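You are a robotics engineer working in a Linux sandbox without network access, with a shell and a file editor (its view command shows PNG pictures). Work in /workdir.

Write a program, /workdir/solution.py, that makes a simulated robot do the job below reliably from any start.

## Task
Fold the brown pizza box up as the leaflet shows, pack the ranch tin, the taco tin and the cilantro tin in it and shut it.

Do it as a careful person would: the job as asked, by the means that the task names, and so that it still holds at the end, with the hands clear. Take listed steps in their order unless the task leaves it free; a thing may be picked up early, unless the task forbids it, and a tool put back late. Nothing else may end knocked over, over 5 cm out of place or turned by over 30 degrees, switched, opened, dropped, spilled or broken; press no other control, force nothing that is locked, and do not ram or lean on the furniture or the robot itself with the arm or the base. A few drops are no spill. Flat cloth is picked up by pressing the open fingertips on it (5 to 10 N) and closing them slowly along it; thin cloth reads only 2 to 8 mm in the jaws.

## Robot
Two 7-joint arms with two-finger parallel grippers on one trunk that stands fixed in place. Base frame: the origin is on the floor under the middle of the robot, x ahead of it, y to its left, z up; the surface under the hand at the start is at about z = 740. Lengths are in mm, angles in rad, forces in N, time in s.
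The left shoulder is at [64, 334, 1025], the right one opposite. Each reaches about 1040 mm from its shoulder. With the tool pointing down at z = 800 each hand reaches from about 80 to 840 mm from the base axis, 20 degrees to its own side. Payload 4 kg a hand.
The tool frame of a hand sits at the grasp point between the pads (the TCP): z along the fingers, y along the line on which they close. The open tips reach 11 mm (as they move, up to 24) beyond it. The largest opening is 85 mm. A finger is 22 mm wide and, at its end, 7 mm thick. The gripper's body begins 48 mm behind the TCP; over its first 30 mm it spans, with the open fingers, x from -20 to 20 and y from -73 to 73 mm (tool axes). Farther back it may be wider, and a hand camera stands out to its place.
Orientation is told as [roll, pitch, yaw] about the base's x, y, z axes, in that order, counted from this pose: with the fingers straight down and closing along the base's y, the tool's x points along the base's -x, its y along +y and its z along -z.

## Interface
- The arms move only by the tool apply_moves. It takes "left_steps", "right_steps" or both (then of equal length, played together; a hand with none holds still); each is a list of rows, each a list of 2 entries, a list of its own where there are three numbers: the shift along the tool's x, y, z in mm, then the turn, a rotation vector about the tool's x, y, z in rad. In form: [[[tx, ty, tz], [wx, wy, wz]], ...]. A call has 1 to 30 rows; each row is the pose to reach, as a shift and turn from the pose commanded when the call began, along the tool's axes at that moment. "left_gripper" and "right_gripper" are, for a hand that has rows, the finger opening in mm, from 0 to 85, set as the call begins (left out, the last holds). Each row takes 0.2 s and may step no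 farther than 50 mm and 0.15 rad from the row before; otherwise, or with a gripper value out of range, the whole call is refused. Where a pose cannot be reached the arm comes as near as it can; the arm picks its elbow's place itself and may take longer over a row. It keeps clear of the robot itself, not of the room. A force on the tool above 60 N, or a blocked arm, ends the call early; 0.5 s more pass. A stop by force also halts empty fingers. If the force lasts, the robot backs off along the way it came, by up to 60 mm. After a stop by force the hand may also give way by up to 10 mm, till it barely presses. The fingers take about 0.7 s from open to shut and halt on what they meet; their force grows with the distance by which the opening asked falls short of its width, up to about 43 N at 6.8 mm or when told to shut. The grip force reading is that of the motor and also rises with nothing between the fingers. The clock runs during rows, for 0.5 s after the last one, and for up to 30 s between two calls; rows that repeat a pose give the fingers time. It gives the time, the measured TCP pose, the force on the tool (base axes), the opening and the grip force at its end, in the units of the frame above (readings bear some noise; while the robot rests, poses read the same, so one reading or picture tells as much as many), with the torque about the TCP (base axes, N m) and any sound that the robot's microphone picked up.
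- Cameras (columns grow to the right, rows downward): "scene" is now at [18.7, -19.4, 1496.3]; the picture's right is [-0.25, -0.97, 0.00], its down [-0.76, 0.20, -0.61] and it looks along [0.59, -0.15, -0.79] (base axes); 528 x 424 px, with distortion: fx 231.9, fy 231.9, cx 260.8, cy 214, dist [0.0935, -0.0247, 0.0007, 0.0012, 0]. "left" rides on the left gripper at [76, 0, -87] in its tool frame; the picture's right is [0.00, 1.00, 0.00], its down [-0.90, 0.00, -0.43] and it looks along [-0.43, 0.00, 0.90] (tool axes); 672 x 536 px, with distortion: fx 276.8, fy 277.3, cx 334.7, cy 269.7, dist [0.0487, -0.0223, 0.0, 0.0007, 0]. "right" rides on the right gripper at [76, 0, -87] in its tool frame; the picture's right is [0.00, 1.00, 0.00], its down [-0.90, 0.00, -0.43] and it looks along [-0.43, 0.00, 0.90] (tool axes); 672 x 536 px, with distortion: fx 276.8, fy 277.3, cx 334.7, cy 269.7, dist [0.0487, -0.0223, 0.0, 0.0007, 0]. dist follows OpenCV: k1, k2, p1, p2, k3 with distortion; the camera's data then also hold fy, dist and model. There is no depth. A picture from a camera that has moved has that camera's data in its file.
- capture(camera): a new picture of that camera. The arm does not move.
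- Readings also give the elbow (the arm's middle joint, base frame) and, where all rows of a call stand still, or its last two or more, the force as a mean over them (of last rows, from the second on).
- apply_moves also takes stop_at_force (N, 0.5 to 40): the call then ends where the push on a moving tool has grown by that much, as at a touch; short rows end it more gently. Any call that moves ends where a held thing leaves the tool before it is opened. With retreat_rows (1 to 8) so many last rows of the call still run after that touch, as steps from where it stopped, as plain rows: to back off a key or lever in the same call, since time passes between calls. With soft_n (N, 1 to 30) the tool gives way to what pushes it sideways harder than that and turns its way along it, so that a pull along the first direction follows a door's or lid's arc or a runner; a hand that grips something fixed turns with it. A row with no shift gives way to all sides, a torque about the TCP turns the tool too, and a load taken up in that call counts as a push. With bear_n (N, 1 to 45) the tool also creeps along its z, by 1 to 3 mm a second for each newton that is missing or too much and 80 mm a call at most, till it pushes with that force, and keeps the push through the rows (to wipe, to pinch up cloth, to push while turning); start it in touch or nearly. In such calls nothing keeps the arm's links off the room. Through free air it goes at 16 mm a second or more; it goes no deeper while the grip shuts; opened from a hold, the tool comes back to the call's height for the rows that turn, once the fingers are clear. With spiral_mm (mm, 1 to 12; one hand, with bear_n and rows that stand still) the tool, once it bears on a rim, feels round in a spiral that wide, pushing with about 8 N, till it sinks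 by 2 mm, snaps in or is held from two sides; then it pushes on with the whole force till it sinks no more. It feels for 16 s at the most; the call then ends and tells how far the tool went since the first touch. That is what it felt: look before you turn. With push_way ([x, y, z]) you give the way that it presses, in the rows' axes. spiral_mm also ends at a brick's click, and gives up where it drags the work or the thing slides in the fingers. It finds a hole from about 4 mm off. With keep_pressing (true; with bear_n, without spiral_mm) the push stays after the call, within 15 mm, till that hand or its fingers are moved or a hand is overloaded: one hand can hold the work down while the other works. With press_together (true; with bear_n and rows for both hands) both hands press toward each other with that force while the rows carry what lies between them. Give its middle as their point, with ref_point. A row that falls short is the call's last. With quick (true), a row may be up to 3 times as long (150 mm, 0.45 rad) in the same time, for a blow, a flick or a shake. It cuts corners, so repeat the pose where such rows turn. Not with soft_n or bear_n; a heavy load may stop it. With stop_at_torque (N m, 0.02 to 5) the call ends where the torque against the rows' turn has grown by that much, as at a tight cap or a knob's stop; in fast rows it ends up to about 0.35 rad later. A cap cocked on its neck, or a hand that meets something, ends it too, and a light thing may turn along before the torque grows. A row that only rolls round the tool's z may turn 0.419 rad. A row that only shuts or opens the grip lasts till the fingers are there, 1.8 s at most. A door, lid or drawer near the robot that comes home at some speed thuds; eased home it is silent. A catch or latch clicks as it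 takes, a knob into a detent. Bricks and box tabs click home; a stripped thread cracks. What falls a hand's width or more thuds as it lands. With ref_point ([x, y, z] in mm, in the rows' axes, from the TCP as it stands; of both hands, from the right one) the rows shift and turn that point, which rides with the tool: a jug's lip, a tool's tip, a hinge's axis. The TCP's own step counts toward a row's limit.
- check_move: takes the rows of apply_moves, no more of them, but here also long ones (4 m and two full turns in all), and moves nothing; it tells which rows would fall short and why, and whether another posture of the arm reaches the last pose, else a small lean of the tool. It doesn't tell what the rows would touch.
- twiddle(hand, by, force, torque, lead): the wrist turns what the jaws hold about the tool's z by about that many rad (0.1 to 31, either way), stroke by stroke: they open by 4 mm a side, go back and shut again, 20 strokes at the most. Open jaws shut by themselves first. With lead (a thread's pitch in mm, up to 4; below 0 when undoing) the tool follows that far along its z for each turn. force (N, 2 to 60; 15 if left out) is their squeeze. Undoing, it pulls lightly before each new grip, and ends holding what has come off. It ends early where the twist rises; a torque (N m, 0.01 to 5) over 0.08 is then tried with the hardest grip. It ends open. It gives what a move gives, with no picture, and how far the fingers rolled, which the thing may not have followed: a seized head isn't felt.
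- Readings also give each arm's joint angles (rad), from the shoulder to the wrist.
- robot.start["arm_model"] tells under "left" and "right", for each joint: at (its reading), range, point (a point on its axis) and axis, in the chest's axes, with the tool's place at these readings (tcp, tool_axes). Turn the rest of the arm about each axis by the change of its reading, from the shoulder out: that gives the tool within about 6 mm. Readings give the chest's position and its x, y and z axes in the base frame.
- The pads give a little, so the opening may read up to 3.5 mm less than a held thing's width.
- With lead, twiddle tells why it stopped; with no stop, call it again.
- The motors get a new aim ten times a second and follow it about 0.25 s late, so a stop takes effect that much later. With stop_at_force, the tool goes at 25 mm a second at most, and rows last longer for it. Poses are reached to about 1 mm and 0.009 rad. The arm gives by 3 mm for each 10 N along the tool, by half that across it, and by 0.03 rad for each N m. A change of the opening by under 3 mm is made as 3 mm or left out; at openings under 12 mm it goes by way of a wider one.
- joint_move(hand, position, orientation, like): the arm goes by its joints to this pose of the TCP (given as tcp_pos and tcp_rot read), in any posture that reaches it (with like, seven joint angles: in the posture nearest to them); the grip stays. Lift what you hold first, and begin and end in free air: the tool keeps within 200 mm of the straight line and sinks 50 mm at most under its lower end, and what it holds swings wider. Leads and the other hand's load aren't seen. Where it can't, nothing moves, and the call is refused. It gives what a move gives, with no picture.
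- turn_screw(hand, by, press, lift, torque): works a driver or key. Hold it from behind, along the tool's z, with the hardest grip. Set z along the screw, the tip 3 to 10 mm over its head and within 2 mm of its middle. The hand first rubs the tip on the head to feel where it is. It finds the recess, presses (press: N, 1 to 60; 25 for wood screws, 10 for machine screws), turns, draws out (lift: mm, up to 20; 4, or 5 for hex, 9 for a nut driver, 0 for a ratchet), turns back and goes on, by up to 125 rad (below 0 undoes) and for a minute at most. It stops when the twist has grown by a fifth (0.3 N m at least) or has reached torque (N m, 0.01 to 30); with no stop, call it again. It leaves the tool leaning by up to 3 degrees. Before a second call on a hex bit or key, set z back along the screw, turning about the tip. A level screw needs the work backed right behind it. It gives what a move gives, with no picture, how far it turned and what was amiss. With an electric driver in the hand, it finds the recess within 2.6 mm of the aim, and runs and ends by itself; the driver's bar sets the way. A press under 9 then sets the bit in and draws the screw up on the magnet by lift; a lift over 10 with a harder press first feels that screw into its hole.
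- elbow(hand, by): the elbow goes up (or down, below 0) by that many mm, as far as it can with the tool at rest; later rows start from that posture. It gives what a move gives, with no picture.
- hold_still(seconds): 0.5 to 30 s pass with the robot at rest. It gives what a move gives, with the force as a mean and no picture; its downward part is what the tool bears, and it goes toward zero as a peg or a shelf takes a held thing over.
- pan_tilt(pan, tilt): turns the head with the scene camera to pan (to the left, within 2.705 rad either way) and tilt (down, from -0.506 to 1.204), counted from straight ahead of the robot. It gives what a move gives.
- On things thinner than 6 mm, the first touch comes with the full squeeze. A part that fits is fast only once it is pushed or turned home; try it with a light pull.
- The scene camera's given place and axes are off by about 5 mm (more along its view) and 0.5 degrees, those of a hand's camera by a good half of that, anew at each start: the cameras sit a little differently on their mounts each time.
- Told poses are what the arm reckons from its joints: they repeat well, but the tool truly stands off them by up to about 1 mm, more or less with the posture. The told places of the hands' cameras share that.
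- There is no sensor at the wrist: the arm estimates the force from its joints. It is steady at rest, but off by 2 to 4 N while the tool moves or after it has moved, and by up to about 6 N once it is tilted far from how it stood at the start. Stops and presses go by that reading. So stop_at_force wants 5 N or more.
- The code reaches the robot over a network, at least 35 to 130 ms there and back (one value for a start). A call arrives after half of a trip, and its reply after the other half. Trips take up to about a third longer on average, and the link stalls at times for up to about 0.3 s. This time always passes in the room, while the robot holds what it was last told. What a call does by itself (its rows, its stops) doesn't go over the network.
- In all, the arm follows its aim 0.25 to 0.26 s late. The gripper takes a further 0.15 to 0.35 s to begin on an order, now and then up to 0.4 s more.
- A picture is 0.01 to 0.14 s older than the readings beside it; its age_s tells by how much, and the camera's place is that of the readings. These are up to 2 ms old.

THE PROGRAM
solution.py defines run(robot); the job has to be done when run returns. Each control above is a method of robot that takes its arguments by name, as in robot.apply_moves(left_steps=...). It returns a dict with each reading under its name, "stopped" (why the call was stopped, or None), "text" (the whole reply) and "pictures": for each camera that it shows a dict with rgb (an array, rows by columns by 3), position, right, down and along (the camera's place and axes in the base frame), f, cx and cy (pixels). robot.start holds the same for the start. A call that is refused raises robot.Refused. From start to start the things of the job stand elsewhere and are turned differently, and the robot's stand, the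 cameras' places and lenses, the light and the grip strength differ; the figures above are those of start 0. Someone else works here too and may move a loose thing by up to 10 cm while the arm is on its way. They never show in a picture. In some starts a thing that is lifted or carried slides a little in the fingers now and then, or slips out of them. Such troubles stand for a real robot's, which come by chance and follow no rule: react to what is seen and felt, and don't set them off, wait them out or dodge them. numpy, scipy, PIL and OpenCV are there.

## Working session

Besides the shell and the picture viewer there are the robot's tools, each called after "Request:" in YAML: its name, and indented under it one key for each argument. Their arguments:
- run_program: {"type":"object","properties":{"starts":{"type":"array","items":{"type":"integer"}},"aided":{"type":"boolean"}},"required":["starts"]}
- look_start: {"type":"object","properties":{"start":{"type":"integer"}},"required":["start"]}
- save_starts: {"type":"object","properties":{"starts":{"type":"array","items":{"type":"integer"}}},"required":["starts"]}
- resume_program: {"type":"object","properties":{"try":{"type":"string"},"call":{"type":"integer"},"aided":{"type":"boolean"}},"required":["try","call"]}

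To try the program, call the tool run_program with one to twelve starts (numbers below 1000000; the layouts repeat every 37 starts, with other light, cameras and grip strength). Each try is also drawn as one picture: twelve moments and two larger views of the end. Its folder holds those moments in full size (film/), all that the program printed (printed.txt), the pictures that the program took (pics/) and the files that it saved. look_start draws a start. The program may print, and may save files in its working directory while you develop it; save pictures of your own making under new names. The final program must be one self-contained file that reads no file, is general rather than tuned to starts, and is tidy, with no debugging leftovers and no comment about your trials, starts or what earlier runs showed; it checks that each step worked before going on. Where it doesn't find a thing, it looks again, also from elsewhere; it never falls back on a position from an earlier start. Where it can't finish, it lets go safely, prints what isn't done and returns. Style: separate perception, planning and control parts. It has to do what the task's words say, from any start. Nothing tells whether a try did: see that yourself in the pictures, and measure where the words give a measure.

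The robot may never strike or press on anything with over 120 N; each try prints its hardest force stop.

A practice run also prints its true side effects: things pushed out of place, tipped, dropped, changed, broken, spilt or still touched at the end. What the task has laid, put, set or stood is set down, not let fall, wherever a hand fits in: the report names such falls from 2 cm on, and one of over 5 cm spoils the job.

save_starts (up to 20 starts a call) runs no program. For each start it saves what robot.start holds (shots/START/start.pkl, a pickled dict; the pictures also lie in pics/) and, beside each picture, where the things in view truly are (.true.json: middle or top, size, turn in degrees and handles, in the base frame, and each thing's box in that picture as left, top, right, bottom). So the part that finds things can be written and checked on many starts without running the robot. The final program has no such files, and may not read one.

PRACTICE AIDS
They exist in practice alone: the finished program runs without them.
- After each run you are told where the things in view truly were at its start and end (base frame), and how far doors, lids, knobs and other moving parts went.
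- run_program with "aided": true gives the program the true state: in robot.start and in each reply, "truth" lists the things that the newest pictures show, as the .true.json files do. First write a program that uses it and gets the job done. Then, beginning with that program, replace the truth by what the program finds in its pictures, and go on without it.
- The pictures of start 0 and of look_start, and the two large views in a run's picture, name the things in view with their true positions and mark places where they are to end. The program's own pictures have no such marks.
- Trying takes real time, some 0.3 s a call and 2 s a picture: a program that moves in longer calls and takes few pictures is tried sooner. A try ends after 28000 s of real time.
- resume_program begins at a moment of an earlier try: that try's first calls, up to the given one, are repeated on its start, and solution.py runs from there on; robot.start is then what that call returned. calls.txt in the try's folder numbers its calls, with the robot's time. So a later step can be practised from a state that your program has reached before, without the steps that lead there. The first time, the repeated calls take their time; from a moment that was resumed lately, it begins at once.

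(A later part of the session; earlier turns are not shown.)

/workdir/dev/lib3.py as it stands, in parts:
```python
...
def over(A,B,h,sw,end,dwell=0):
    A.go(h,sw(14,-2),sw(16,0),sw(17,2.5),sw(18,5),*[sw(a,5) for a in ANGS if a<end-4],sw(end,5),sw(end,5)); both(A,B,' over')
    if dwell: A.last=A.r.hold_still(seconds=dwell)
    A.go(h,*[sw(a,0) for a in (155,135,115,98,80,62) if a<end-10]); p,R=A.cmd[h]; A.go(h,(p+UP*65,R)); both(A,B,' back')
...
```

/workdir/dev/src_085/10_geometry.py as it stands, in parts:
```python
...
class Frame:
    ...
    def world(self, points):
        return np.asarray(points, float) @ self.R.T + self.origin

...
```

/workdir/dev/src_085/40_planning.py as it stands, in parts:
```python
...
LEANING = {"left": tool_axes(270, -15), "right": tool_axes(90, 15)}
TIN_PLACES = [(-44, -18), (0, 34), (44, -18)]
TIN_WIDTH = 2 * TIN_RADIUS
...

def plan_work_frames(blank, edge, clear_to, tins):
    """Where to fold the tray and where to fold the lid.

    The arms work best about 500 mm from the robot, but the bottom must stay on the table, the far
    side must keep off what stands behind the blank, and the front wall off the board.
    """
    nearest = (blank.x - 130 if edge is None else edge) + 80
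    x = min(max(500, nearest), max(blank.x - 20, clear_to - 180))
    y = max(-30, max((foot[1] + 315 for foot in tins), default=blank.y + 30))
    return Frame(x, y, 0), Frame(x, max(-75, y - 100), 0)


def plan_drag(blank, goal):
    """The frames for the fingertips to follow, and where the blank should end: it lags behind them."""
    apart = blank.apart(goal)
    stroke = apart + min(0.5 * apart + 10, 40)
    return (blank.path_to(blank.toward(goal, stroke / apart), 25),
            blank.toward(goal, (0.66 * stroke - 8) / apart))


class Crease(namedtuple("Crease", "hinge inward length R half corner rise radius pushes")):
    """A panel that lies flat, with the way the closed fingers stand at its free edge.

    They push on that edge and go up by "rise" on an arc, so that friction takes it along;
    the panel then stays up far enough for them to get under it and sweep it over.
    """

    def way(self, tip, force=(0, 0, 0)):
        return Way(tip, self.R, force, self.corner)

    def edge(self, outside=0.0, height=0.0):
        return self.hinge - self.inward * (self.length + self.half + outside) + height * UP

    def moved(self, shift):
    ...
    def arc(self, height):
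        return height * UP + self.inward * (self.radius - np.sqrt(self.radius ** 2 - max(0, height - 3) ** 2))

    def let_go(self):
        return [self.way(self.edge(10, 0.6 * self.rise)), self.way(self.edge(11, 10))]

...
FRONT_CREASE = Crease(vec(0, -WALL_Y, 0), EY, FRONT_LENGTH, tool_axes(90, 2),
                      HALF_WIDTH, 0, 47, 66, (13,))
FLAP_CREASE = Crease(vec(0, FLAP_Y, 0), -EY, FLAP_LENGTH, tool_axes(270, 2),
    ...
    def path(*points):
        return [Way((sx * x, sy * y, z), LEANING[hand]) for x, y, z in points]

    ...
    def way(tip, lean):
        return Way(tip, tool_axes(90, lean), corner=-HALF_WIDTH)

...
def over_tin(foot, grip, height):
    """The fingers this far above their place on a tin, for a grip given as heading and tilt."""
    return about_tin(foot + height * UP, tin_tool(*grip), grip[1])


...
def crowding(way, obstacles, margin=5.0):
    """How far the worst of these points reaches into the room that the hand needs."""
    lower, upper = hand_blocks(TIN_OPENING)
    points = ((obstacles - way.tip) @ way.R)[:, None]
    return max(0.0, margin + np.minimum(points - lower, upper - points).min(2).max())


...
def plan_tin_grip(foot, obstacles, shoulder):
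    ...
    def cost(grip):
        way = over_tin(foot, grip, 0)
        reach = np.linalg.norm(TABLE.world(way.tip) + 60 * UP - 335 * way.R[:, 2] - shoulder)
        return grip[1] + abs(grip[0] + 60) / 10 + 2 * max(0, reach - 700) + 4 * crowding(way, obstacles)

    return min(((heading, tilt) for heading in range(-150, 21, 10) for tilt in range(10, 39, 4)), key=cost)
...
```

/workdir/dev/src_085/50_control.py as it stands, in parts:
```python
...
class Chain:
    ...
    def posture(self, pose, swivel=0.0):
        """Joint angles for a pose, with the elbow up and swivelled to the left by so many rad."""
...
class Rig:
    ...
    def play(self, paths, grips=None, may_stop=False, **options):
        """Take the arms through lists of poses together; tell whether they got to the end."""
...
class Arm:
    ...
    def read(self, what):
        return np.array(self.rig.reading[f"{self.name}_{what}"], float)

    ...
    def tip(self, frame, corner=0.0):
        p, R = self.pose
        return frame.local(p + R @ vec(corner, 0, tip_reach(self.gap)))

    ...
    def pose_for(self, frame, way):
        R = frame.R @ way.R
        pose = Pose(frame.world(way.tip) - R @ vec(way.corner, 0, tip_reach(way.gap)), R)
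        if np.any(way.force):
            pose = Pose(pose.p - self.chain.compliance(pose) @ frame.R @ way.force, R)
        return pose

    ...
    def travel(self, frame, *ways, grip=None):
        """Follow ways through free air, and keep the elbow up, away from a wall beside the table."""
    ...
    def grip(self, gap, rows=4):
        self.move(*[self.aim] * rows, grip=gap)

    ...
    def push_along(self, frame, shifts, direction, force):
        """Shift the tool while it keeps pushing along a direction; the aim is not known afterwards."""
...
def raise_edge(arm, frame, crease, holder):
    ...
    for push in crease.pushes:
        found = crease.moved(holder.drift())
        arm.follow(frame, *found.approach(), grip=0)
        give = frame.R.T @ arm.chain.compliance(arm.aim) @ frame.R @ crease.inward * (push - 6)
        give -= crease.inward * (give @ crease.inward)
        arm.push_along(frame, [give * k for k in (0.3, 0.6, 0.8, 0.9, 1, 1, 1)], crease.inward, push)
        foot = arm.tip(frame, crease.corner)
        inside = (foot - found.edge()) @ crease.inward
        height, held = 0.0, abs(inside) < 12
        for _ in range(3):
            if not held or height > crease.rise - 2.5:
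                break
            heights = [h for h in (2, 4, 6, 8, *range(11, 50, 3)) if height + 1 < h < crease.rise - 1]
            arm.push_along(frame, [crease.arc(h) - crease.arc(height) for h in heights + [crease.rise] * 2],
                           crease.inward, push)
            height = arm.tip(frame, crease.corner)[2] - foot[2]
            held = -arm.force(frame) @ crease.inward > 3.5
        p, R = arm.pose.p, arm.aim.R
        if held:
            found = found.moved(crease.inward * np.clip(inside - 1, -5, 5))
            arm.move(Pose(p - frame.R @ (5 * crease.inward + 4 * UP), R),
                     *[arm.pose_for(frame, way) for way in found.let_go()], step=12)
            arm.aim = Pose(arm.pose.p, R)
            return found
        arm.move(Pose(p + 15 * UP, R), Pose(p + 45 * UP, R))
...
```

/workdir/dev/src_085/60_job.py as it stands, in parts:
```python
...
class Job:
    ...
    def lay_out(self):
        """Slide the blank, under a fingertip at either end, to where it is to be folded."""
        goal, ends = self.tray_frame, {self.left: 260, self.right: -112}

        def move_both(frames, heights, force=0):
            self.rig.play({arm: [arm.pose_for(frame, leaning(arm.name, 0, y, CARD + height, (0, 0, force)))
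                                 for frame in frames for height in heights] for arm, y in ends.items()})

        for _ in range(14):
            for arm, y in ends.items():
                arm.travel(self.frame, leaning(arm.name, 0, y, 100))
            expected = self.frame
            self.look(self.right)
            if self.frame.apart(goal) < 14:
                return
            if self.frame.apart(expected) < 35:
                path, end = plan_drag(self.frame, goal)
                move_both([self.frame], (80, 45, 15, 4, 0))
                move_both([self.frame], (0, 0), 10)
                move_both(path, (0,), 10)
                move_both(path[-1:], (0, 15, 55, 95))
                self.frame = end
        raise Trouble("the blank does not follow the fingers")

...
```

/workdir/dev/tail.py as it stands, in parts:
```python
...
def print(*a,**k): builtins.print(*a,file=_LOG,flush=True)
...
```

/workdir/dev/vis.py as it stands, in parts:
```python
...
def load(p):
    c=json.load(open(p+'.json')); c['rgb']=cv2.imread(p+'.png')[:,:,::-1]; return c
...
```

```bash
cd /workdir && for f in runs/07[6-9]*/log.txt runs/08[1-4]*/log.txt; do echo "${f:5:14} $(sed -n '/== 6 /,/== 7 /p' $f | grep -A3 'push_along<raise_edge.*top=' | head -3 | sed -E 's/^[0-9]+ [0-9.]+ [a-z_<]+ //; s/ g0//; s/ eo[0-9-]+//; s/ box.*//' | tr '\n' '|')"; done | cut -c1-220
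```

```text
076_start0/log R[-0.6 -176.5 46.7] F[0 1 2] top=8 in=-2|R[-0.2 -175.8 93.5] F[0 -1 -1]|R[-0.8 -200.6 -0. ] F[-1 -7 5]|
076_start12/lo R[-1. -187.1 45.8] F[-1 -11 1] fw=10 top=21 in=14|R[-1.2 -215.4 9.2] F[-2 -3 1] fw=-0 top=4 in=-1|R[-0.5 -176.1 66. ] F[-1 -2 0] fw=44 top=7 in=1|
076_start16/lo R[-1.5 -183.2 48. ] F[-1 -9 4] fw=9 top=26 in=15|R[0.3 -215.1 9.9] F[0 -2 2] fw=-0 top=7 in=-1|R[0.2 -175.8 66.1] F[1 0 -1] fw=44 top=10 in=1|
076_start3/log R[-0.5 -175.2 48. ] F[0 -4 3] fw=2 top=42 in=15|R[0.2 -211.7 10.2] F[2 1 -1] top=16 in=1|R[-0.3 -176. 66.2] F[2 0 -1] fw=43 top=18 in=3|
076_start5/log R[-0.5 -180.2 46.2] F[1 -6 2] fw=3 top=36 in=15|R[0. -213.9 9.6] F[1 0 0] fw=0 top=12 in=-1|R[0.7 -175.4 66.9] F[2 1 -1] fw=44 top=15 in=1|
076_start8/log R[-0.8 -180.3 47.2] F[-1 -6 2] fw=5 top=34 in=15|R[-0.5 -212.7 9. ] F[0 1 3] fw=-0 top=11 in=-1|R[-0.4 -175.9 66.6] F[0 2 0] fw=44 top=14 in=1|
077_start16/lo 
078_start16/lo 
079_start17/lo R[-1.3 -178. 46.9] F[-2 -7 4] fw=2 top=39 in=15|R[0.2 -213.2 9.7] F[0 1 0] fw=0 top=14 in=-1|R[-0.6 -175.6 66.8] F[1 2 0] fw=44 top=16 in=1|
079_start19/lo R[-1.8 -176.5 46.3] F[0 -2 -1] top=9 in=-2|R[-1.7 -178.6 90.3] F[-1 1 -2]|R[-0.5 -201.3 0.3] F[1 -4 2]|
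079_start21/lo R[-1.9 -181.2 46.3] F[0 -8 2] fw=6 top=32 in=15|R[0.5 -214.3 9.8] F[0 0 1] fw=-0 top=11 in=-1|R[-0.1 -176.5 66.2] F[0 0 0] fw=44 top=13 in=1|
079_start26/lo R[-0.1 -184.3 47.5] F[-1 -8 2] fw=8 top=26 in=15|R[-0.3 -213.4 9.9] F[-1 1 3] fw=0 top=6 in=-1|R[-0.2 -175.7 65.9] F[-1 0 0] fw=44 top=12 in=1|
079_start30/lo R[-1.3 -174. 47.2] F[-2 3 -1] top=12 in=-2|R[-2.5 -171.7 92. ] F[0 3 -2]|R[-1.1 -200.6 -0. ] F[-1 -5 2]|
079_start33/lo R[-1.8 -178.4 47.5] F[0 -7 2] fw=5 top=34 in=15|R[0.4 -212.5 9.7] F[2 0 -1] fw=-0 top=11 in=-1|R[0.1 -176. 66.5] F[1 0 -1] fw=44 top=14 in=1|
081_start38/lo R[-0.9 -177.5 48.1] F[1 -6 3] fw=3 top=40 in=15|R[0.8 -214.8 9.8] F[2 2 0] fw=0 top=14 in=-1|R[-0.2 -175.6 66.3] F[3 1 2] fw=44 top=17 in=1|
081_start41/lo R[-0.6 -185.2 47.5] F[1 -8 0] fw=10 top=24 in=14|R[-0.1 -214.6 9.4] F[-1 -2 1] fw=0 top=5 in=-1|R[0.2 -176.2 66.6] F[1 -1 0] fw=44 top=9 in=1|
081_start43/lo R[-0.7 -181.3 47.4] F[-2 -7 3] fw=6 top=33 in=15|R[-0.3 -213. 9.5] F[0 0 1] fw=-0 top=12 in=0|R[-1.2 -176.1 66.7] F[-1 1 1] fw=44 top=13|
081_start44/lo R[-0.7 -182.3 47.4] F[0 -7 2] fw=7 top=28 in=15|R[0.4 -213.7 9.5] F[1 1 1] fw=-0 top=8 in=-1|R[-0.1 -175.4 66.6] F[1 0 2] fw=44 top=11 in=1|
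081_start46/lo R[-0.3 -180.9 48. ] F[-2 -8 3] fw=6 top=33 in=15|R[-0.9 -214.4 9.4] F[-2 -1 0] fw=-0 top=10 in=-1|R[0.4 -175.6 66.1] F[0 -1 0] fw=44 top=13 in=1|
081_start47/lo R[-1.8 -175.1 46.6] F[0 1 0] top=10|R[-2. -173.8 91. ] F[-1 1 -1]|R[1.1 -208.9 15.8] F[-3 -1 0]|
081_start48/lo R[-0.9 -186.1 47.2] F[1 -8 0] fw=9 top=24 in=15|R[0.2 -213.2 9.4] F[1 -1 0] fw=0 top=6 in=-1|R[-0.6 -176.3 66.2] F[0 0 0] fw=44 top=9 in=1|
081_start51/lo R[-0.3 -183.3 47.6] F[-1 -7 2] fw=5 top=31 in=15|R[-0.3 -214.3 8.6] F[0 0 1] fw=-0 top=10 in=-1|R[-0.5 -175.8 66.2] F[0 0 0] fw=44 top=13 in=1|
081_start52/lo R[-0.1 -183.6 47.4] F[1 -8 2] fw=7 top=29 in=14|R[0.1 -215.4 9.7] F[-1 -1 3] fw=-0 top=8 in=-1|R[0.4 -175. 66.4] F[1 0 0] fw=44 top=12 in=1|
081_start55/lo R[-1.1 -182.7 47. ] F[0 -9 3] fw=7 top=28 in=14|R[0.3 -214.9 10.5] F[1 0 1] fw=-0 top=8 in=-1|R[-0. -175.6 65.9] F[0 0 1] fw=44 top=11 in=1|
082_start39/lo R[-1. -177.1 48. ] F[0 -5 0] fw=4 top=38 in=15|R[0.3 -211.5 9.1] F[-1 2 -2] fw=0 top=14 in=-1|R[-0.2 -176.2 66.5] F[0 3 -1] fw=43 top=16 in=1|
082_start50/lo R[-0.4 -184.6 46.6] F[0 -8 4] fw=8 top=26 in=15|R[0.5 -214.3 10.8] F[2 0 3] fw=0 top=7 in=-1|R[-0.2 -175.3 66.4] F[1 -1 1] fw=44 top=10 in=1|
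082_start57/lo R[-0.9 -174.2 46.1] F[0 0 0] top=10 in=-2|R[-0.7 -173.8 91.9] F[1 0 -1]|R[-0.4 -208.6 14.4] F[1 2 0]|
082_start59/lo R[-0.7 -182.5 47.3] F[3 -9 2] fw=8 top=28 in=14|R[1.8 -215. 10. ] F[1 -2 1] fw=0 top=8 in=-1|R[0.6 -176.4 67. ] F[0 0 -1] fw=44 top=11 in=1|
082_start60/lo R[-0.5 -178.5 47.4] F[0 -5 3] fw=4 top=36 in=15|R[0.1 -212.6 10.5] F[-1 0 1] fw=0 top=13 in=-1|R[0.1 -176.5 65.8] F[-1 1 0] fw=44 top=15 in=1|
082_start62/lo R[-0.7 -182.5 47. ] F[1 -9 3] fw=7 top=30 in=15|R[1.6 -214.6 10.7] F[2 0 1] fw=-0 top=8 in=-1|R[-0.6 -176. 66. ] F[1 0 -1] fw=44 top=12 in=1|
082_start64/lo R[-0.7 -176.1 48.1] F[-3 -6 3] fw=3 top=41 in=15|R[-1.4 -213. 9. ] F[-2 1 -1] fw=0 top=15 in=-1|R[-0.4 -176. 65.9] F[0 -1 0] fw=43 top=17 in=1|
082_start65/lo R[-0.5 -181.6 47.2] F[-2 -8 1] fw=5 top=33 in=15|R[-0.9 -214.2 8.6] F[-1 0 -1] fw=-0 top=11 in=-1|R[-0.2 -176.1 66.1] F[-1 -1 -1] fw=44 top=14 in=1|
082_start66/lo R[-0.9 -180.3 46.8] F[0 -7 2] fw=4 top=35 in=15|R[0.1 -214.1 10. ] F[1 0 0] fw=0 top=12 in=-1|R[0.5 -175.1 66.8] F[1 0 1] fw=44 top=14 in=1|
082_start68/lo R[-0.9 -183.7 46.7] F[1 -10 1] fw=9 top=25 in=14|R[1. -214.7 9.4] F[0 -1 -2] fw=-0 top=6 in=-1|R[0.4 -175.8 66.7] F[1 -1 0] fw=43 top=9 in=1|
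082_start71/lo R[-1. -180.9 47.8] F[0 -7 3] fw=6 top=33 in=15|R[0.7 -215.2 10.7] F[1 0 0] fw=-0 top=10 in=-1|R[-0.2 -176. 66.1] F[1 0 0] fw=44 top=14 in=1|
082_start72/lo R[-0.4 -179.3 47.4] F[1 -6 3] fw=5 top=34 in=15|R[1.5 -211.5 10.6] F[2 -1 2] fw=-0 top=11 in=-1|R[-0.2 -176.2 65.8] F[0 1 3] fw=44 top=14 in=1|
083_start39/lo R[-0.5 -177.5 47.5] F[-1 -6 1] fw=4 top=37 in=15|R[-0.4 -212.9 9.3] F[0 1 -2] fw=0 top=13 in=-1|R[-0.3 -176.1 66.4] F[0 1 -2] fw=43 top=15 in=1|
083_start62/lo R[-0.5 -182.6 47.5] F[0 -8 3] fw=6 top=30 in=15|R[0.2 -213.9 10.2] F[1 -1 0] fw=-0 top=8 in=-1|R[-0.3 -175.5 65.9] F[1 -1 0] fw=44 top=12 in=1|
083_start66/lo R[-0.9 -181.3 47.7] F[-1 -8 2] fw=5 top=34 in=15|R[-0.7 -214.2 8.8] F[1 0 0] fw=-0 top=11 in=-1|R[0.2 -176. 66.5] F[1 1 0] fw=44 top=14 in=1|
083_start68/lo R[-0.5 -181.7 47.8] F[1 -7 1] fw=8 top=29 in=14|R[0.7 -213.2 9.2] F[0 -2 0] fw=-0 top=8 in=-1|R[-0.5 -176.2 67. ] F[-1 -2 0] fw=44 top=11 in=1|
084_start106/l R[-1.4 -171.8 45.9] F[-1 0 0] top=13 in=-2|R[-3. -171.6 90.9] F[-1 1 -2]|R[0. -209.5 14.6] F[-1 0 0]|
084_start110/l R[-0.8 -181.8 47.5] F[-1 -9 6] fw=6 top=31 in=15|R[-0.3 -215.1 10.9] F[0 -2 3] fw=-0 top=9 in=-1|R[0.3 -176.2 67.2] F[-1 -3 2] fw=44 top=12 in=1|
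084_start76/lo 
084_start83/lo R[-1.1 -181.7 47.3] F[-1 -7 1] fw=6 top=32 in=15|R[-1. -214. 8.9] F[-1 -1 -1] fw=-0 top=10 in=-1|R[0.8 -175.7 67. ] F[-1 2 0] fw=44 top=12 in=1|
084_start87/lo R[-0.2 -183. 47.5] F[3 -8 1] fw=7 top=29 in=15|R[1.3 -214.5 9.7] F[2 0 2] fw=-0 top=8 in=-1|R[0.6 -175.8 66.5] F[2 -1 -1] fw=44 top=11 in=1|
084_start98/lo R[-0.8 -181. 47.1] F[-1 -8 2] fw=6 top=34 in=15|R[-0.5 -214.5 9.8] F[0 -2 0] fw=-0 top=11 in=-1|R[-0.1 -175.9 66. ] F[0 0 1] fw=43 top=14 in=1 ra[25 -295 18]|
```

Request:
resume_program:
  try: "086_start2006"
  call: 190
  aided: true

```text
start 2006: the program ran to its end; ended at 312 s after 1 calls; force stops 0; side effects: kit box is still touched; picture: runs/089_start2006/film.png
truly, at the start (base frame, mm): brown pizza box middle [417.0, -14.0, 741.0], turned 23.0 degrees; ranch tin middle [423.0, -323.0, 758.0], turned -124.0 degrees; brown pizza box inside top [416.0, -12.0, 743.0], turned 23.0 degrees; taco tin middle [510.0, -353.0, 758.0], turned -117.0 degrees; cilantro tin middle [581.0, -410.0, 758.0], turned -110.0 degrees; seasoning board middle [506.0, -360.0, 744.0], turned -119.0 degrees; brown pizza box back wall middle [374.0, 89.0, 741.0], turned to -0.0 degrees (shut 90.0, open 0.0); brown pizza box left side middle [310.0, -59.0, 741.0], turned to 0.0 degrees (shut 90.0, open 0.0); brown pizza box left back ear middle [267.0, 43.0, 741.0], turned to 0.0 degrees (shut 90.0, open 0.0); brown pizza box right side middle [524.0, 31.0, 741.0], turned to 0.0 degrees (shut 90.0, open 0.0); brown pizza box right back ear middle [481.0, 133.0, 741.0], turned to 0.0 degrees (shut 90.0, open 0.0); brown pizza box front wall middle [460.0, -116.0, 741.0], turned to -0.0 degrees (shut 90.0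, open 0.0); brown pizza box lid middle [333.0, 186.0, 741.0], turned to 0.0 degrees (shut 90.0, open 0.0); brown pizza box left lid wing middle [234.0, 148.0, 741.0], turned to 0.0 degrees (shut 90.0, open 0.0); brown pizza box left front ear middle [354.0, -162.0, 741.0], turned to -0.0 degrees (shut 90.0, open 0.0); brown pizza box wall top middle [471.0, -142.0, 741.0], turned to -0.0 degrees (shut 90.0, open 0.0)
truly, at the end (base frame, mm): brown pizza box middle [436.0, -4.0, 741.0], turned 3.0 degrees; ranch tin middle [423.0, -323.0, 758.0], turned -124.0 degrees; brown pizza box inside top [436.0, -2.0, 743.0], turned 3.0 degrees; taco tin middle [510.0, -353.0, 758.0], turned -117.0 degrees; cilantro tin middle [581.0, -410.0, 758.0], turned -110.0 degrees; brown pizza box inner wall middle [445.0, -164.0, 758.0], turned to 36.1 degrees (shut 90.0, open 0.0); brown pizza box left back ear middle [368.0, 73.0, 766.0], turned to 96.2 degrees (shut 90.0, open 0.0); brown pizza box right back ear middle [495.0, 80.0, 765.0], turned to 96.6 degrees (shut 90.0, open 0.0); brown pizza box back wall middle [430.0, 107.0, 741.0], turned to 0.3 degrees (shut 90.0, open 0.0); brown pizza box left side middle [345.0, -9.0, 766.0], turned to 89.6 degrees (shut 90.0, open 0.0); brown pizza box wall top middle [444.0, -143.0, 742.0], turned to 4.9 degrees (shut 90.0, open 0.0); brown pizza box right side middle [527.0, 1.0, 766.0], turned to 91.8 degrees (shut 90.0, open 0.0); brown pizza box front wall middle [442.0, -115.0, 742.0], turned to 0.1 degrees (shut 90.0, open 0.0); brown pizza box left front ear middle [378.0, -88.0, 766.0], turned to 94.7 degrees (shut 90.0, open 0.0); brown pizza box right front ear middle [502.0, -80.0, 765.0], turned to 96.3 degrees (shut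 90.0, open 0.0); brown pizza box lid middle [424.0, 213.0, 742.0], turned to -0.3 degrees (shut 90.0, open 0.0)
truly, parts that move: brown pizza box back wall turns from 90 (shut) to 0 (open) degrees: -0 at the start, -0 to 0.3 on the way, 0.3 at the end; brown pizza box left side turns from 90 (shut) to 0 (open) degrees: 0 at the start, 0 to 89.6 on the way, 89.6 at the end; brown pizza box left back ear turns from 90 (shut) to 0 (open) degrees: 0 at the start, 0 to 96.2 on the way, 96.2 at the end; brown pizza box right side turns from 90 (shut) to 0 (open) degrees: 0 at the start, 0 to 91.8 on the way, 91.8 at the end; brown pizza box right back ear turns from 90 (shut) to 0 (open) degrees: 0 at the start, 0 to 96.6 on the way, 96.6 at the end; brown pizza box front wall turns from 90 (shut) to 0 (open) degrees: -0 at the start, -0 to 11.6 on the way, 0.1 at the end; brown pizza box lid turns from 90 (shut) to 0 (open) degrees: 0 at the start, -0.3 to 0 on the way, -0.3 at the end; brown pizza box left lid wing turns from 90 (shut) to 0 (open) degrees: 0 at the start, 0 to 0 on the way, 0 at the end
time_s 311.6
left_tcp_pos [432.6, 32.8, 767.9]
left_ft_force [2.1, 11.8, 33.7]
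right_tcp_pos [438.0, -184.8, 830.9]
right_tcp_rot [-0.002, -0.002, 1.595]
right_ft_force [1.2, -1.3, -0.9]
right_finger_gap 0.0
=[436.0, -4.0, 741.0] inside=None inner wall=36.1 left back ear=96.2 right back ear=96.6 back wall=0.3 left side=89.6 wall top=4.9 right side=91.8 front wall=0.1 left front ear=94.7 right front ear=96.3 lid=-0.3
```

```bash
cd /workdir
grep -h "out of reach" runs/087*/log.txt | head -2; grep -l "out of reach" runs/07[6-9]*/log.txt runs/08[1-4]*/log.txt; grep -h "out of reach" runs/07[6-9]*/log.txt runs/08[1-4]*/log.txt | awk '{print $3}' | sort | uniq -c
python3 - <<'E'
import pickle,sys,json,numpy as np
sys.path.insert(0,'dev'); from load import *
g=src(); st=pickle.load(open('shots/8/start.pkl','rb'))
print(st['arm_model']['left']['range'])
ch={h:g['Chain'](st,h) for h in ('left','right')}
print(ch['left'].shoulder)
Frame,leaning,Pose=g['Frame'],g['leaning'],g['Pose']
def q(h,F,x,y,z=3):
    w=leaning(h,x,y,z); R=F.R@w.R; p=F.world(w.tip)-R@np.array([w.corner,0,g['tip_reach'](0)])
    return ch[h].posture(Pose(p,R)), np.linalg.norm(p-310*R[:,2]-ch[h].shoulder)
print(type(POSES), list(POSES.items())[:2] if isinstance(POSES,dict) else POSES[:2])
for k,v in (POSES.items() if isinstance(POSES,dict) else enumerate(POSES)):
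    F=Frame(*v[:3]); a,d=q('left',F,0,260); b,e=q('right',F,0,-112)
    print(k,np.round(v[:3]),'L',a[[1,3,5]],round(d),'R',b[[1,3,5]],round(e))
E
```

```text
24 55.5 move_both<lay_out L[1.4 248.3 21.3] F[1 0 0] g0 eo78 R[-0. -102.1 9.9] F[1 -4 0] g0 eo49 left hand out of reach, approached as far as the arm can: row 4 (row 4: joint 4 at its end (1 is at the shoulder); short by 12.0 mm and 0.0 rad)
37 70.8 move_both<lay_out L[0.5 249.2 21.6] F[0 0 1] g0 eo78 R[-0. -101.7 9.8] F[0 -2 -1] g0 left hand out of reach, approached as far as the arm can: row 4 (row 4: joint 4 at its end (1 is at the shoulder); short by 12.0 mm and 0.0 rad)
[[-3.05433, 3.05433], [-2.19911, 2.19911], [-3.05433, 3.05433], [0.03491, 2.53073], [-3.05433, 3.05433], [-2.04204, 2.04204], [-3.05433, 3.05433]]
[  63.   334.6 1025. ]
<class 'dict'> [('0', [545.2479357152116, -118.98359128248771, 0.4968739833802105]), ('1', [616.9289334760293, -48.13755403165387, -0.15066985477407113])]
0 [ 545. -119.    0.] L [0.8  1.68 0.64] 496 R [0.79 1.71 0.67] 494
1 [617. -48.  -0.] L [0.91 1.42 0.82] 558 R [0.91 1.4  0.81] 571
2 [632.  14.   0.] L [0.93 1.37 0.88] 571 R [0.97 1.27 0.86] 599
3 [611. -45.  -0.] L [0.9  1.44 0.82] 554 R [0.9  1.43 0.79] 565
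4 [602. -28.  -0.] L [0.88 1.49 0.8 ] 544 R [0.9  1.45 0.77] 560
5 [653. -82.   0.] L [0.98 1.25 0.91] 597 R [0.97 1.26 0.91] 603
6 [507.  13.  -0.] L [0.74 1.85 0.62] 448 R [0.77 1.76 0.57] 479
7 [628. -59.  -0.] L [0.93 1.37 0.85] 571 R [0.93 1.36 0.84] 580
8 [417. -14.   0.] L [0.63 2.17 0.42] 355 R [0.66 2.08 0.4 ] 388
9 [455.  29.   0.] L [0.67 2.04 0.52] 393 R [0.72 1.91 0.47] 438
10 [649. -64.   0.] L [0.96 1.29 0.89] 589 R [0.97 1.27 0.9 ] 601
11 [577.  16.   0.] L [0.84 1.6  0.76] 515 R [0.87 1.5  0.72] 547
12 [658. -65.   0.] L [0.98 1.24 0.92] 599 R [0.99 1.22 0.92] 610
13 [ 583. -158.    0.] L [0.88 1.5  0.73] 542 R [0.85 1.57 0.77] 531
14 [574. -43.  -0.] L [0.84 1.59 0.73] 517 R [0.84 1.58 0.71] 529
15 [604. -15.   0.] L [0.88 1.49 0.8 ] 542 R [0.91 1.42 0.79] 566
16 [628. -28.   0.] L [0.92 1.4  0.85] 565 R [0.94 1.33 0.85] 587
17 [617. -35.  -0.] L [0.9  1.43 0.83] 557 R [0.92 1.39 0.81] 573
18 [532. -86.  -0.] L [0.78 1.74 0.62] 479 R [0.78 1.75 0.63] 482
19 [650.  46.   0.] L [0.96 1.29 0.94] 588 R [1.02 1.14 0.92] 626
20 [603. -50.   0.] L [0.88 1.49 0.79] 543 R [0.89 1.46 0.78] 558
21 [568.  33.   1.] L [0.82 1.64 0.74] 505 R [0.87 1.51 0.71] 546
22 [635.   3.   0.] L [0.93 1.36 0.88] 573 R [0.97 1.27 0.87] 600
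23 [462.  31.  -0.] L [0.69 2.   0.54] 404 R [0.72 1.89 0.48] 443
24 [517.  32.  -0.] L [0.75 1.81 0.64] 458 R [0.79 1.7  0.59] 495
25 [502. -14.   0.] L [0.73 1.88 0.58] 440 R [0.76 1.8  0.56] 468
26 [567. -23.  -0.] L [0.82 1.63 0.72] 507 R [0.84 1.58 0.7 ] 527
27 [569.  -6.   0.] L [0.82 1.63 0.73] 508 R [0.85 1.56 0.7 ] 534
28 [553. -45.  -0.] L [0.8  1.68 0.68] 494 R [0.81 1.65 0.67] 509
29 [653. -34.  -0.] L [0.97 1.27 0.92] 594 R [0.99 1.23 0.91] 609
30 [538. -70.   1.] L [0.78 1.74 0.63] 478 R [0.79 1.72 0.64] 492
31 [510.   8.   0.] L [0.74 1.85 0.61] 449 R [0.77 1.76 0.58] 481
32 [640. -77.  -0.] L [0.95 1.31 0.87] 584 R [0.95 1.32 0.87] 590
33 [548. -45.  -0.] L [0.8  1.7  0.67] 489 R [0.81 1.67 0.65] 504
34 [618.   6.   0.] L [0.9  1.43 0.84] 556 R [0.94 1.34 0.82] 585
35 [564. -59.  -0.] L [0.82 1.63 0.71] 509 R [0.83 1.63 0.69] 517
36 [653.  15.   0.] L [0.97 1.27 0.94] 592 R [1.01 1.17 0.92] 620
```

```bash
cd /workdir && cat > dev/t_reach.py <<'E'
import pickle,sys,json,numpy as np
sys.path.insert(0,'dev'); from load import *
g=src(); st=pickle.load(open('shots/8/start.pkl','rb'))
ch={h:g['Chain'](st,h) for h in ('left','right')}
Frame,leaning,Pose=g['Frame'],g['leaning'],g['Pose']
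def q(h,F,x,y,z=3):
    w=leaning(h,x,y,z); R=F.R@w.R; p=F.world(w.tip)-R@np.array([w.corner,0,g['tip_reach'](0)])
    return ch[h].posture(Pose(p,R))[3], np.linalg.norm(p-310*R[:,2]-ch[h].shoulder)
for k,v in sorted(POSES.items(),key=lambda kv:kv[1][0]):
    F=Frame(v[0],v[1],np.degrees(v[2]))
    print(k,np.round([F.x,F.y,F.yaw]),*['%.2f/%.0f'%q('left',F,*s) for s in ((0,260),(60,260),(60,170),(60,110))],'R %.2f/%.0f'%q('right',F,0,-112))
E
python3 dev/t_reach.py | head -14; grep -c "move_both.*F\[.* [0-9]*\]" runs/07[69]*/log.txt runs/08[1-4]*/log.txt | awk -F: '{printf "%s:%d ", substr($1,15,8), $2/4}'
```

```text
8 [417. -14.  23.] 2.56/231 2.40/283 2.24/332 2.11/373 R 1.83/460
9 [455.  29.  23.] 2.45/264 2.28/320 2.16/358 2.04/393 R 1.65/510
23 [462.  31. -13.] 1.75/476 1.53/533 1.59/519 1.59/518 R 2.01/408
25 [502. -14.  19.] 2.22/337 2.04/392 1.91/432 1.79/466 R 1.58/527
6 [507.  13. -15.] 1.53/532 1.28/590 1.35/576 1.36/574 R 1.91/437
31 [510.   8.   2.] 1.89/437 1.67/497 1.64/506 1.58/521 R 1.74/487
24 [517.  32.  -2.] 1.77/470 1.54/529 1.55/528 1.52/536 R 1.73/489
18 [532. -86.  -1.] 1.72/485 1.49/544 1.41/563 1.32/584 R 1.77/479
30 [538. -70.  32.] 2.27/324 2.14/363 1.91/431 1.74/481 R 1.31/591
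0 [ 545. -119.   28.] 2.15/362 2.02/399 1.78/469 1.59/519 R 1.35/583
33 [548. -45.  -2.] 1.67/497 1.43/557 1.38/569 1.31/585 R 1.69/499
28 [553. -45.  -4.] 1.60/515 1.35/575 1.32/584 1.26/597 R 1.70/497
35 [564. -59. -20.] 1.11/625 0.75/683 0.85/670 0.86/668 R 1.85/456
26 [567. -23.  -8.] 1.45/552 1.18/612 1.18/611 1.15/618 R 1.68/503
0/log.tx:2 12/log.t:2 16/log.t:4 3/log.tx:3 5/log.tx:1 8/log.tx:3 17/log.t:2 19/log.t:3 21/log.t:3 26/log.t:2 30/log.t:1 33/log.t:1 38/log.t:2 41/log.t:2 43/log.t:1 44/log.t:2 46/log.t:2 47/log.t:2 48/log.t:0 51/log.t:5 52/log.t:2 55/log.t:2 39/log.t:2 50/log.t:2 57/log.t:2 59/log.t:1 60/log.t:1 62/log.t:1 64/log.t:1 65/log.t:1 66/log.t:2 68/log.t:0 71/log.t:2 72/log.t:3 39/log.t:2 62/log.t:1 66/log.t:2 68/log.t:0 106/log.:1 110/log.:1 76/log.t:1 83/log.t:3 87/log.t:1 98/log.t:1 
```

```bash
cd /workdir && grep -h "plan " runs/07[6-9]*/log.txt runs/08[1-7]*/log.txt | sed 's/edge \([0-9]*\)\.[0-9]*/edge \1/' | sort -t'(' -k2 -n | uniq | head -14; python3 - <<'E'
import json,glob
for s in (8,9,23):
    seen={}
    for f in glob.glob(f'/workdir/shots/{s}/pics/*.true.json')+glob.glob(f'/workdir/shots/{s}/*.true.json'):
        t=json.load(open(f)); t=t['things'] if isinstance(t,dict) else t
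        for x in t:
            if 'leaflet' in x['name'] or 'board' in x['name']: seen[x['name']]={k:v for k,v in x.items() if k in('centre','size','yaw')}
    print(s,seen)
E
```

```text
    plan blank(416.4,-11.8,22.6) edge 204 clear +200 -> (436.4,-8.5,0.0) (436.4,-75.0,0.0)
    plan blank(416.4,-12.3,22.9) edge 212 clear +204 -> (440.4,-8.8,0.0) (440.4,-75.0,0.0)
    plan blank(454.5,30.2,23.3) edge 309 clear +276 -> (500.0,19.1,0.0) (500.0,-75.0,0.0)
    plan blank(455.6,30.4,23.2) edge 303 clear +288 -> (500.0,15.5,0.0) (500.0,-75.0,0.0)
    plan blank(461.3,31.8,-12.8) edge 306 clear +288 -> (500.0,17.2,0.0) (500.0,-75.0,0.0)
    plan blank(501.6,-12.4,18.5) edge 358 clear +284 -> (500.0,37.5,0.0) (500.0,-62.5,0.0)
    plan blank(501.9,-12.7,18.3) edge 358 clear +284 -> (500.0,37.5,0.0) (500.0,-62.5,0.0)
    plan blank(506.9,14.3,-14.8) edge 352 clear +260 -> (500.0,8.1,0.0) (500.0,-75.0,0.0)
    plan blank(508.7,8.5,2.4) edge 308 clear +208 -> (500.0,-13.6,0.0) (500.0,-75.0,0.0)
    plan blank(508.9,8.5,2.3) edge 308 clear +208 -> (500.0,-13.6,0.0) (500.0,-75.0,0.0)
    plan blank(516.9,33.6,-1.9) edge 308 clear +216 -> (500.0,-11.7,0.0) (500.0,-75.0,0.0)
    plan blank(532.4,-85.1,-0.9) edge 305 clear +100 -> (500.0,-30.0,0.0) (500.0,-75.0,0.0)
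    plan blank(538.5,-68.4,31.1) edge 359 clear +244 -> (500.0,-28.3,0.0) (500.0,-75.0,0.0)
    plan blank(545.6,-118.7,28.2) edge 362 clear +220 -> (500.0,-30.0,0.0) (500.0,-75.0,0.0)
8 {'pizza box leaflet': {'centre': [717.0, -3.0, 873.0], 'size': [420.0, 193.0, 265.0], 'yaw': -88.0}, 'seasoning board': {'centre': [506.0, -359.0, 744.0], 'size': [130.0, 280.0, 8.0], 'yaw': -119.0}}
9 {'seasoning board': {'centre': [564.0, -337.0, 744.0], 'size': [130.0, 280.0, 8.0], 'yaw': 64.0}}
23 {'seasoning board': {'centre': [593.0, -310.0, 744.0], 'size': [130.0, 280.0, 8.0], 'yaw': 86.0}}
```

View /workdir/runs/086_start2006/pics/011_left.png

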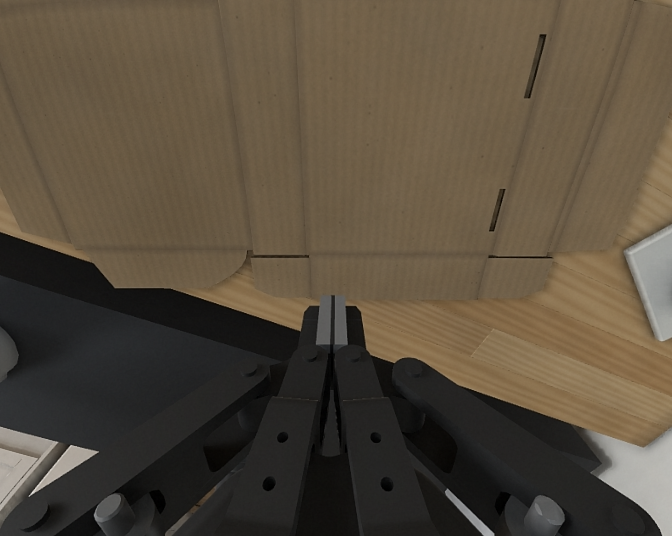

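```bash
cd /workdir && python3 - <<'E'
def rep(p,old,new):
    s=open(p).read(); assert s.count(old)==1,(p,old,s.count(old)); open(p,'w').write(s.replace(old,new))
P='src/40_planning.py'
rep(P,'''def plan_drag(blank, goal):''','''def plan_drag_spot(hand, blank, shoulder):
    """Where a fingertip is to press on the blank: near its end, unless that is too close to the shoulder."""
    for x, y in DRAG_SPOTS[hand]:
        if wrist_reach(blank, leaning(hand, x, y, 0), shoulder) > 310:
            break
    return x, y


def plan_drag(blank, goal):''')
rep(P,'''TIN_PLACES = [''','''DRAG_SPOTS = {"left": [(0, 260), (60, 260), (60, 170), (60, 110)], "right": [(0, -112), (60, -112), (60, -50)]}
TIN_PLACES = [''')
rep(P,'''def plan_work_frames(''','''def wrist_reach(frame, way, shoulder):
    return np.linalg.norm(frame.world(way.tip - 335 * way.R[:, 2]) - shoulder)


def plan_work_frames(''')
rep(P,'''        way = over_tin(foot, grip, 0)
        reach = np.linalg.norm(TABLE.world(way.tip) + 60 * UP - 335 * way.R[:, 2] - shoulder)
        return grip[1] + abs(grip[0] + 60) / 10 + 2 * max(0, reach - 700) + 4 * crowding(way, obstacles)
''','''        overreach = max(0, wrist_reach(TABLE, over_tin(foot, grip, 60), shoulder) - 700)
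        return grip[1] + abs(grip[0] + 60) / 10 + 2 * overreach + 4 * crowding(over_tin(foot, grip, 0), obstacles)
''')
rep(P,'''"hinge inward length R half corner rise radius pushes")):''','''"hinge inward length R half corner rise radius pushes draw", defaults=(0,))):''')
rep(P,'''    They push on that edge and go up by "rise" on an arc, so that friction takes it along;
    the panel then stays up far enough for them to get under it and sweep it over.
''','''    They push on that edge and go up on an arc, so that friction takes it along. Once they are up
    by "rise" and in by "draw", the panel stays up far enough for them to get under it and sweep it over.
''')
rep(P,'''    def let_go(self):
        return [self.way(self.edge(10''','''    def has_set(self, moved):
        return moved[2] > self.rise - 2.5 and moved @ self.inward > self.draw

    def lift_from(self, height):
        """The shifts that take the fingers on along the arc from this height."""
        goal = max(self.rise, height + 4)
        heights = [h for h in (2, 4, 6, 8, *range(11, 50, 3)) if height + 1 < h < goal - 1]
        return [self.arc(h) - self.arc(height) for h in heights + [goal] * 2]

    def let_go(self):
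        return [self.way(self.edge(10''')
rep(P,'''HALF_WIDTH, 0, 47, 66, (13,))''','''HALF_WIDTH, 0, 47, 66, (13,), draw=19)''')
C='src/50_control.py'
rep(C,'''        height, held = 0.0, abs(inside) < 12
        for _ in range(3):
            if not held or height > crease.rise - 2.5:
                break
            heights = [h for h in (2, 4, 6, 8, *range(11, 50, 3)) if height + 1 < h < crease.rise - 1]
            arm.push_along(frame, [crease.arc(h) - crease.arc(height) for h in heights + [crease.rise] * 2],
                           crease.inward, push)
            height = arm.tip(frame, crease.corner)[2] - foot[2]
            held''','''        moved, held = np.zeros(3), abs(inside) < 12
        for _ in range(3):
            if not held or crease.has_set(moved):
                break
            arm.push_along(frame, crease.lift_from(moved[2]), crease.inward, push)
            moved = arm.tip(frame, crease.corner) - foot
            held''')
J='src/60_job.py'
rep(J,'''        goal, ends = self.tray_frame, {self.left: 260, self.right: -112}

        def move_both(frames, heights, force=0):
            self.rig.play({arm: [arm.pose_for(frame, leaning(arm.name, 0, y, CARD + height, (0, 0, force)))
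                                 for frame in frames for height in heights] for arm, y in ends.items()})

        for _ in range(14):
            for arm, y in ends.items():
                arm.travel(self.frame, leaning(arm.name, 0, y, 100))
''','''        goal, spots = self.tray_frame, {}

        def move_both(frames, heights, force=0):
            self.rig.play({arm: [arm.pose_for(frame, leaning(arm.name, *spot, CARD + height, (0, 0, force)))
                                 for frame in frames for height in heights] for arm, spot in spots.items()})

        for _ in range(14):
            for arm in self.rig.arms:
                spots[arm] = plan_drag_spot(arm.name, self.frame, arm.chain.shoulder)
                arm.travel(self.frame, leaning(arm.name, *spots[arm], 100))
''')
E
grep -h "push_along<raise_edge" runs/08[1-4]*/log.txt | python3 -c "
import sys,re,numpy as np
L=[(l,np.array(re.search(r'[LR]\[([^\]]*)\]',l)[1].split(),float)) for l in sys.stdin]
import collections; D=collections.defaultdict(list)
for (l0,a),(l1,b) in zip(L,L[1:]):
    if int(l1.split()[0])==int(l0.split()[0])+1 and a[2]<6:
        k='side' if ' R[' in l1 and abs(a[0])>100 else 'front' if ' R[' in l1 else 'wing' if abs(a[0])>100 else 'flap'
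        inw={'side':-np.sign(a[0])*(b[0]-a[0]),'wing':-np.sign(a[0])*(b[0]-a[0]),'front':b[1]-a[1],'flap':a[1]-b[1]}[k]
        D[k].append((inw,b[2]-a[2]))
for k,v in D.items(): v=np.array(v); print(k,len(v),np.percentile(v[:,0],[0,5,50,95,100]).round(1),np.percentile(v[:,1],[0,5,50,100]).round(1))
"; awk 'length>120' src/*.py; ./build dev 0 7
```

```text
side 64 [ 9.3  9.5 14.1 16.4 18. ] [25.1 25.3 30.4 35.4]
front 31 [16.  17.  20.1 26.3 29.8] [46.2 46.4 47.2 48.3]
wing 63 [ 7.2  7.8 10.8 13.7 22.3] [19.5 20.3 24.8 29.5]
flap 31 [ 8.8  9.  10.  11.  11.6] [25.1 25.2 26.3 27.5]
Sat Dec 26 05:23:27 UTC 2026
```

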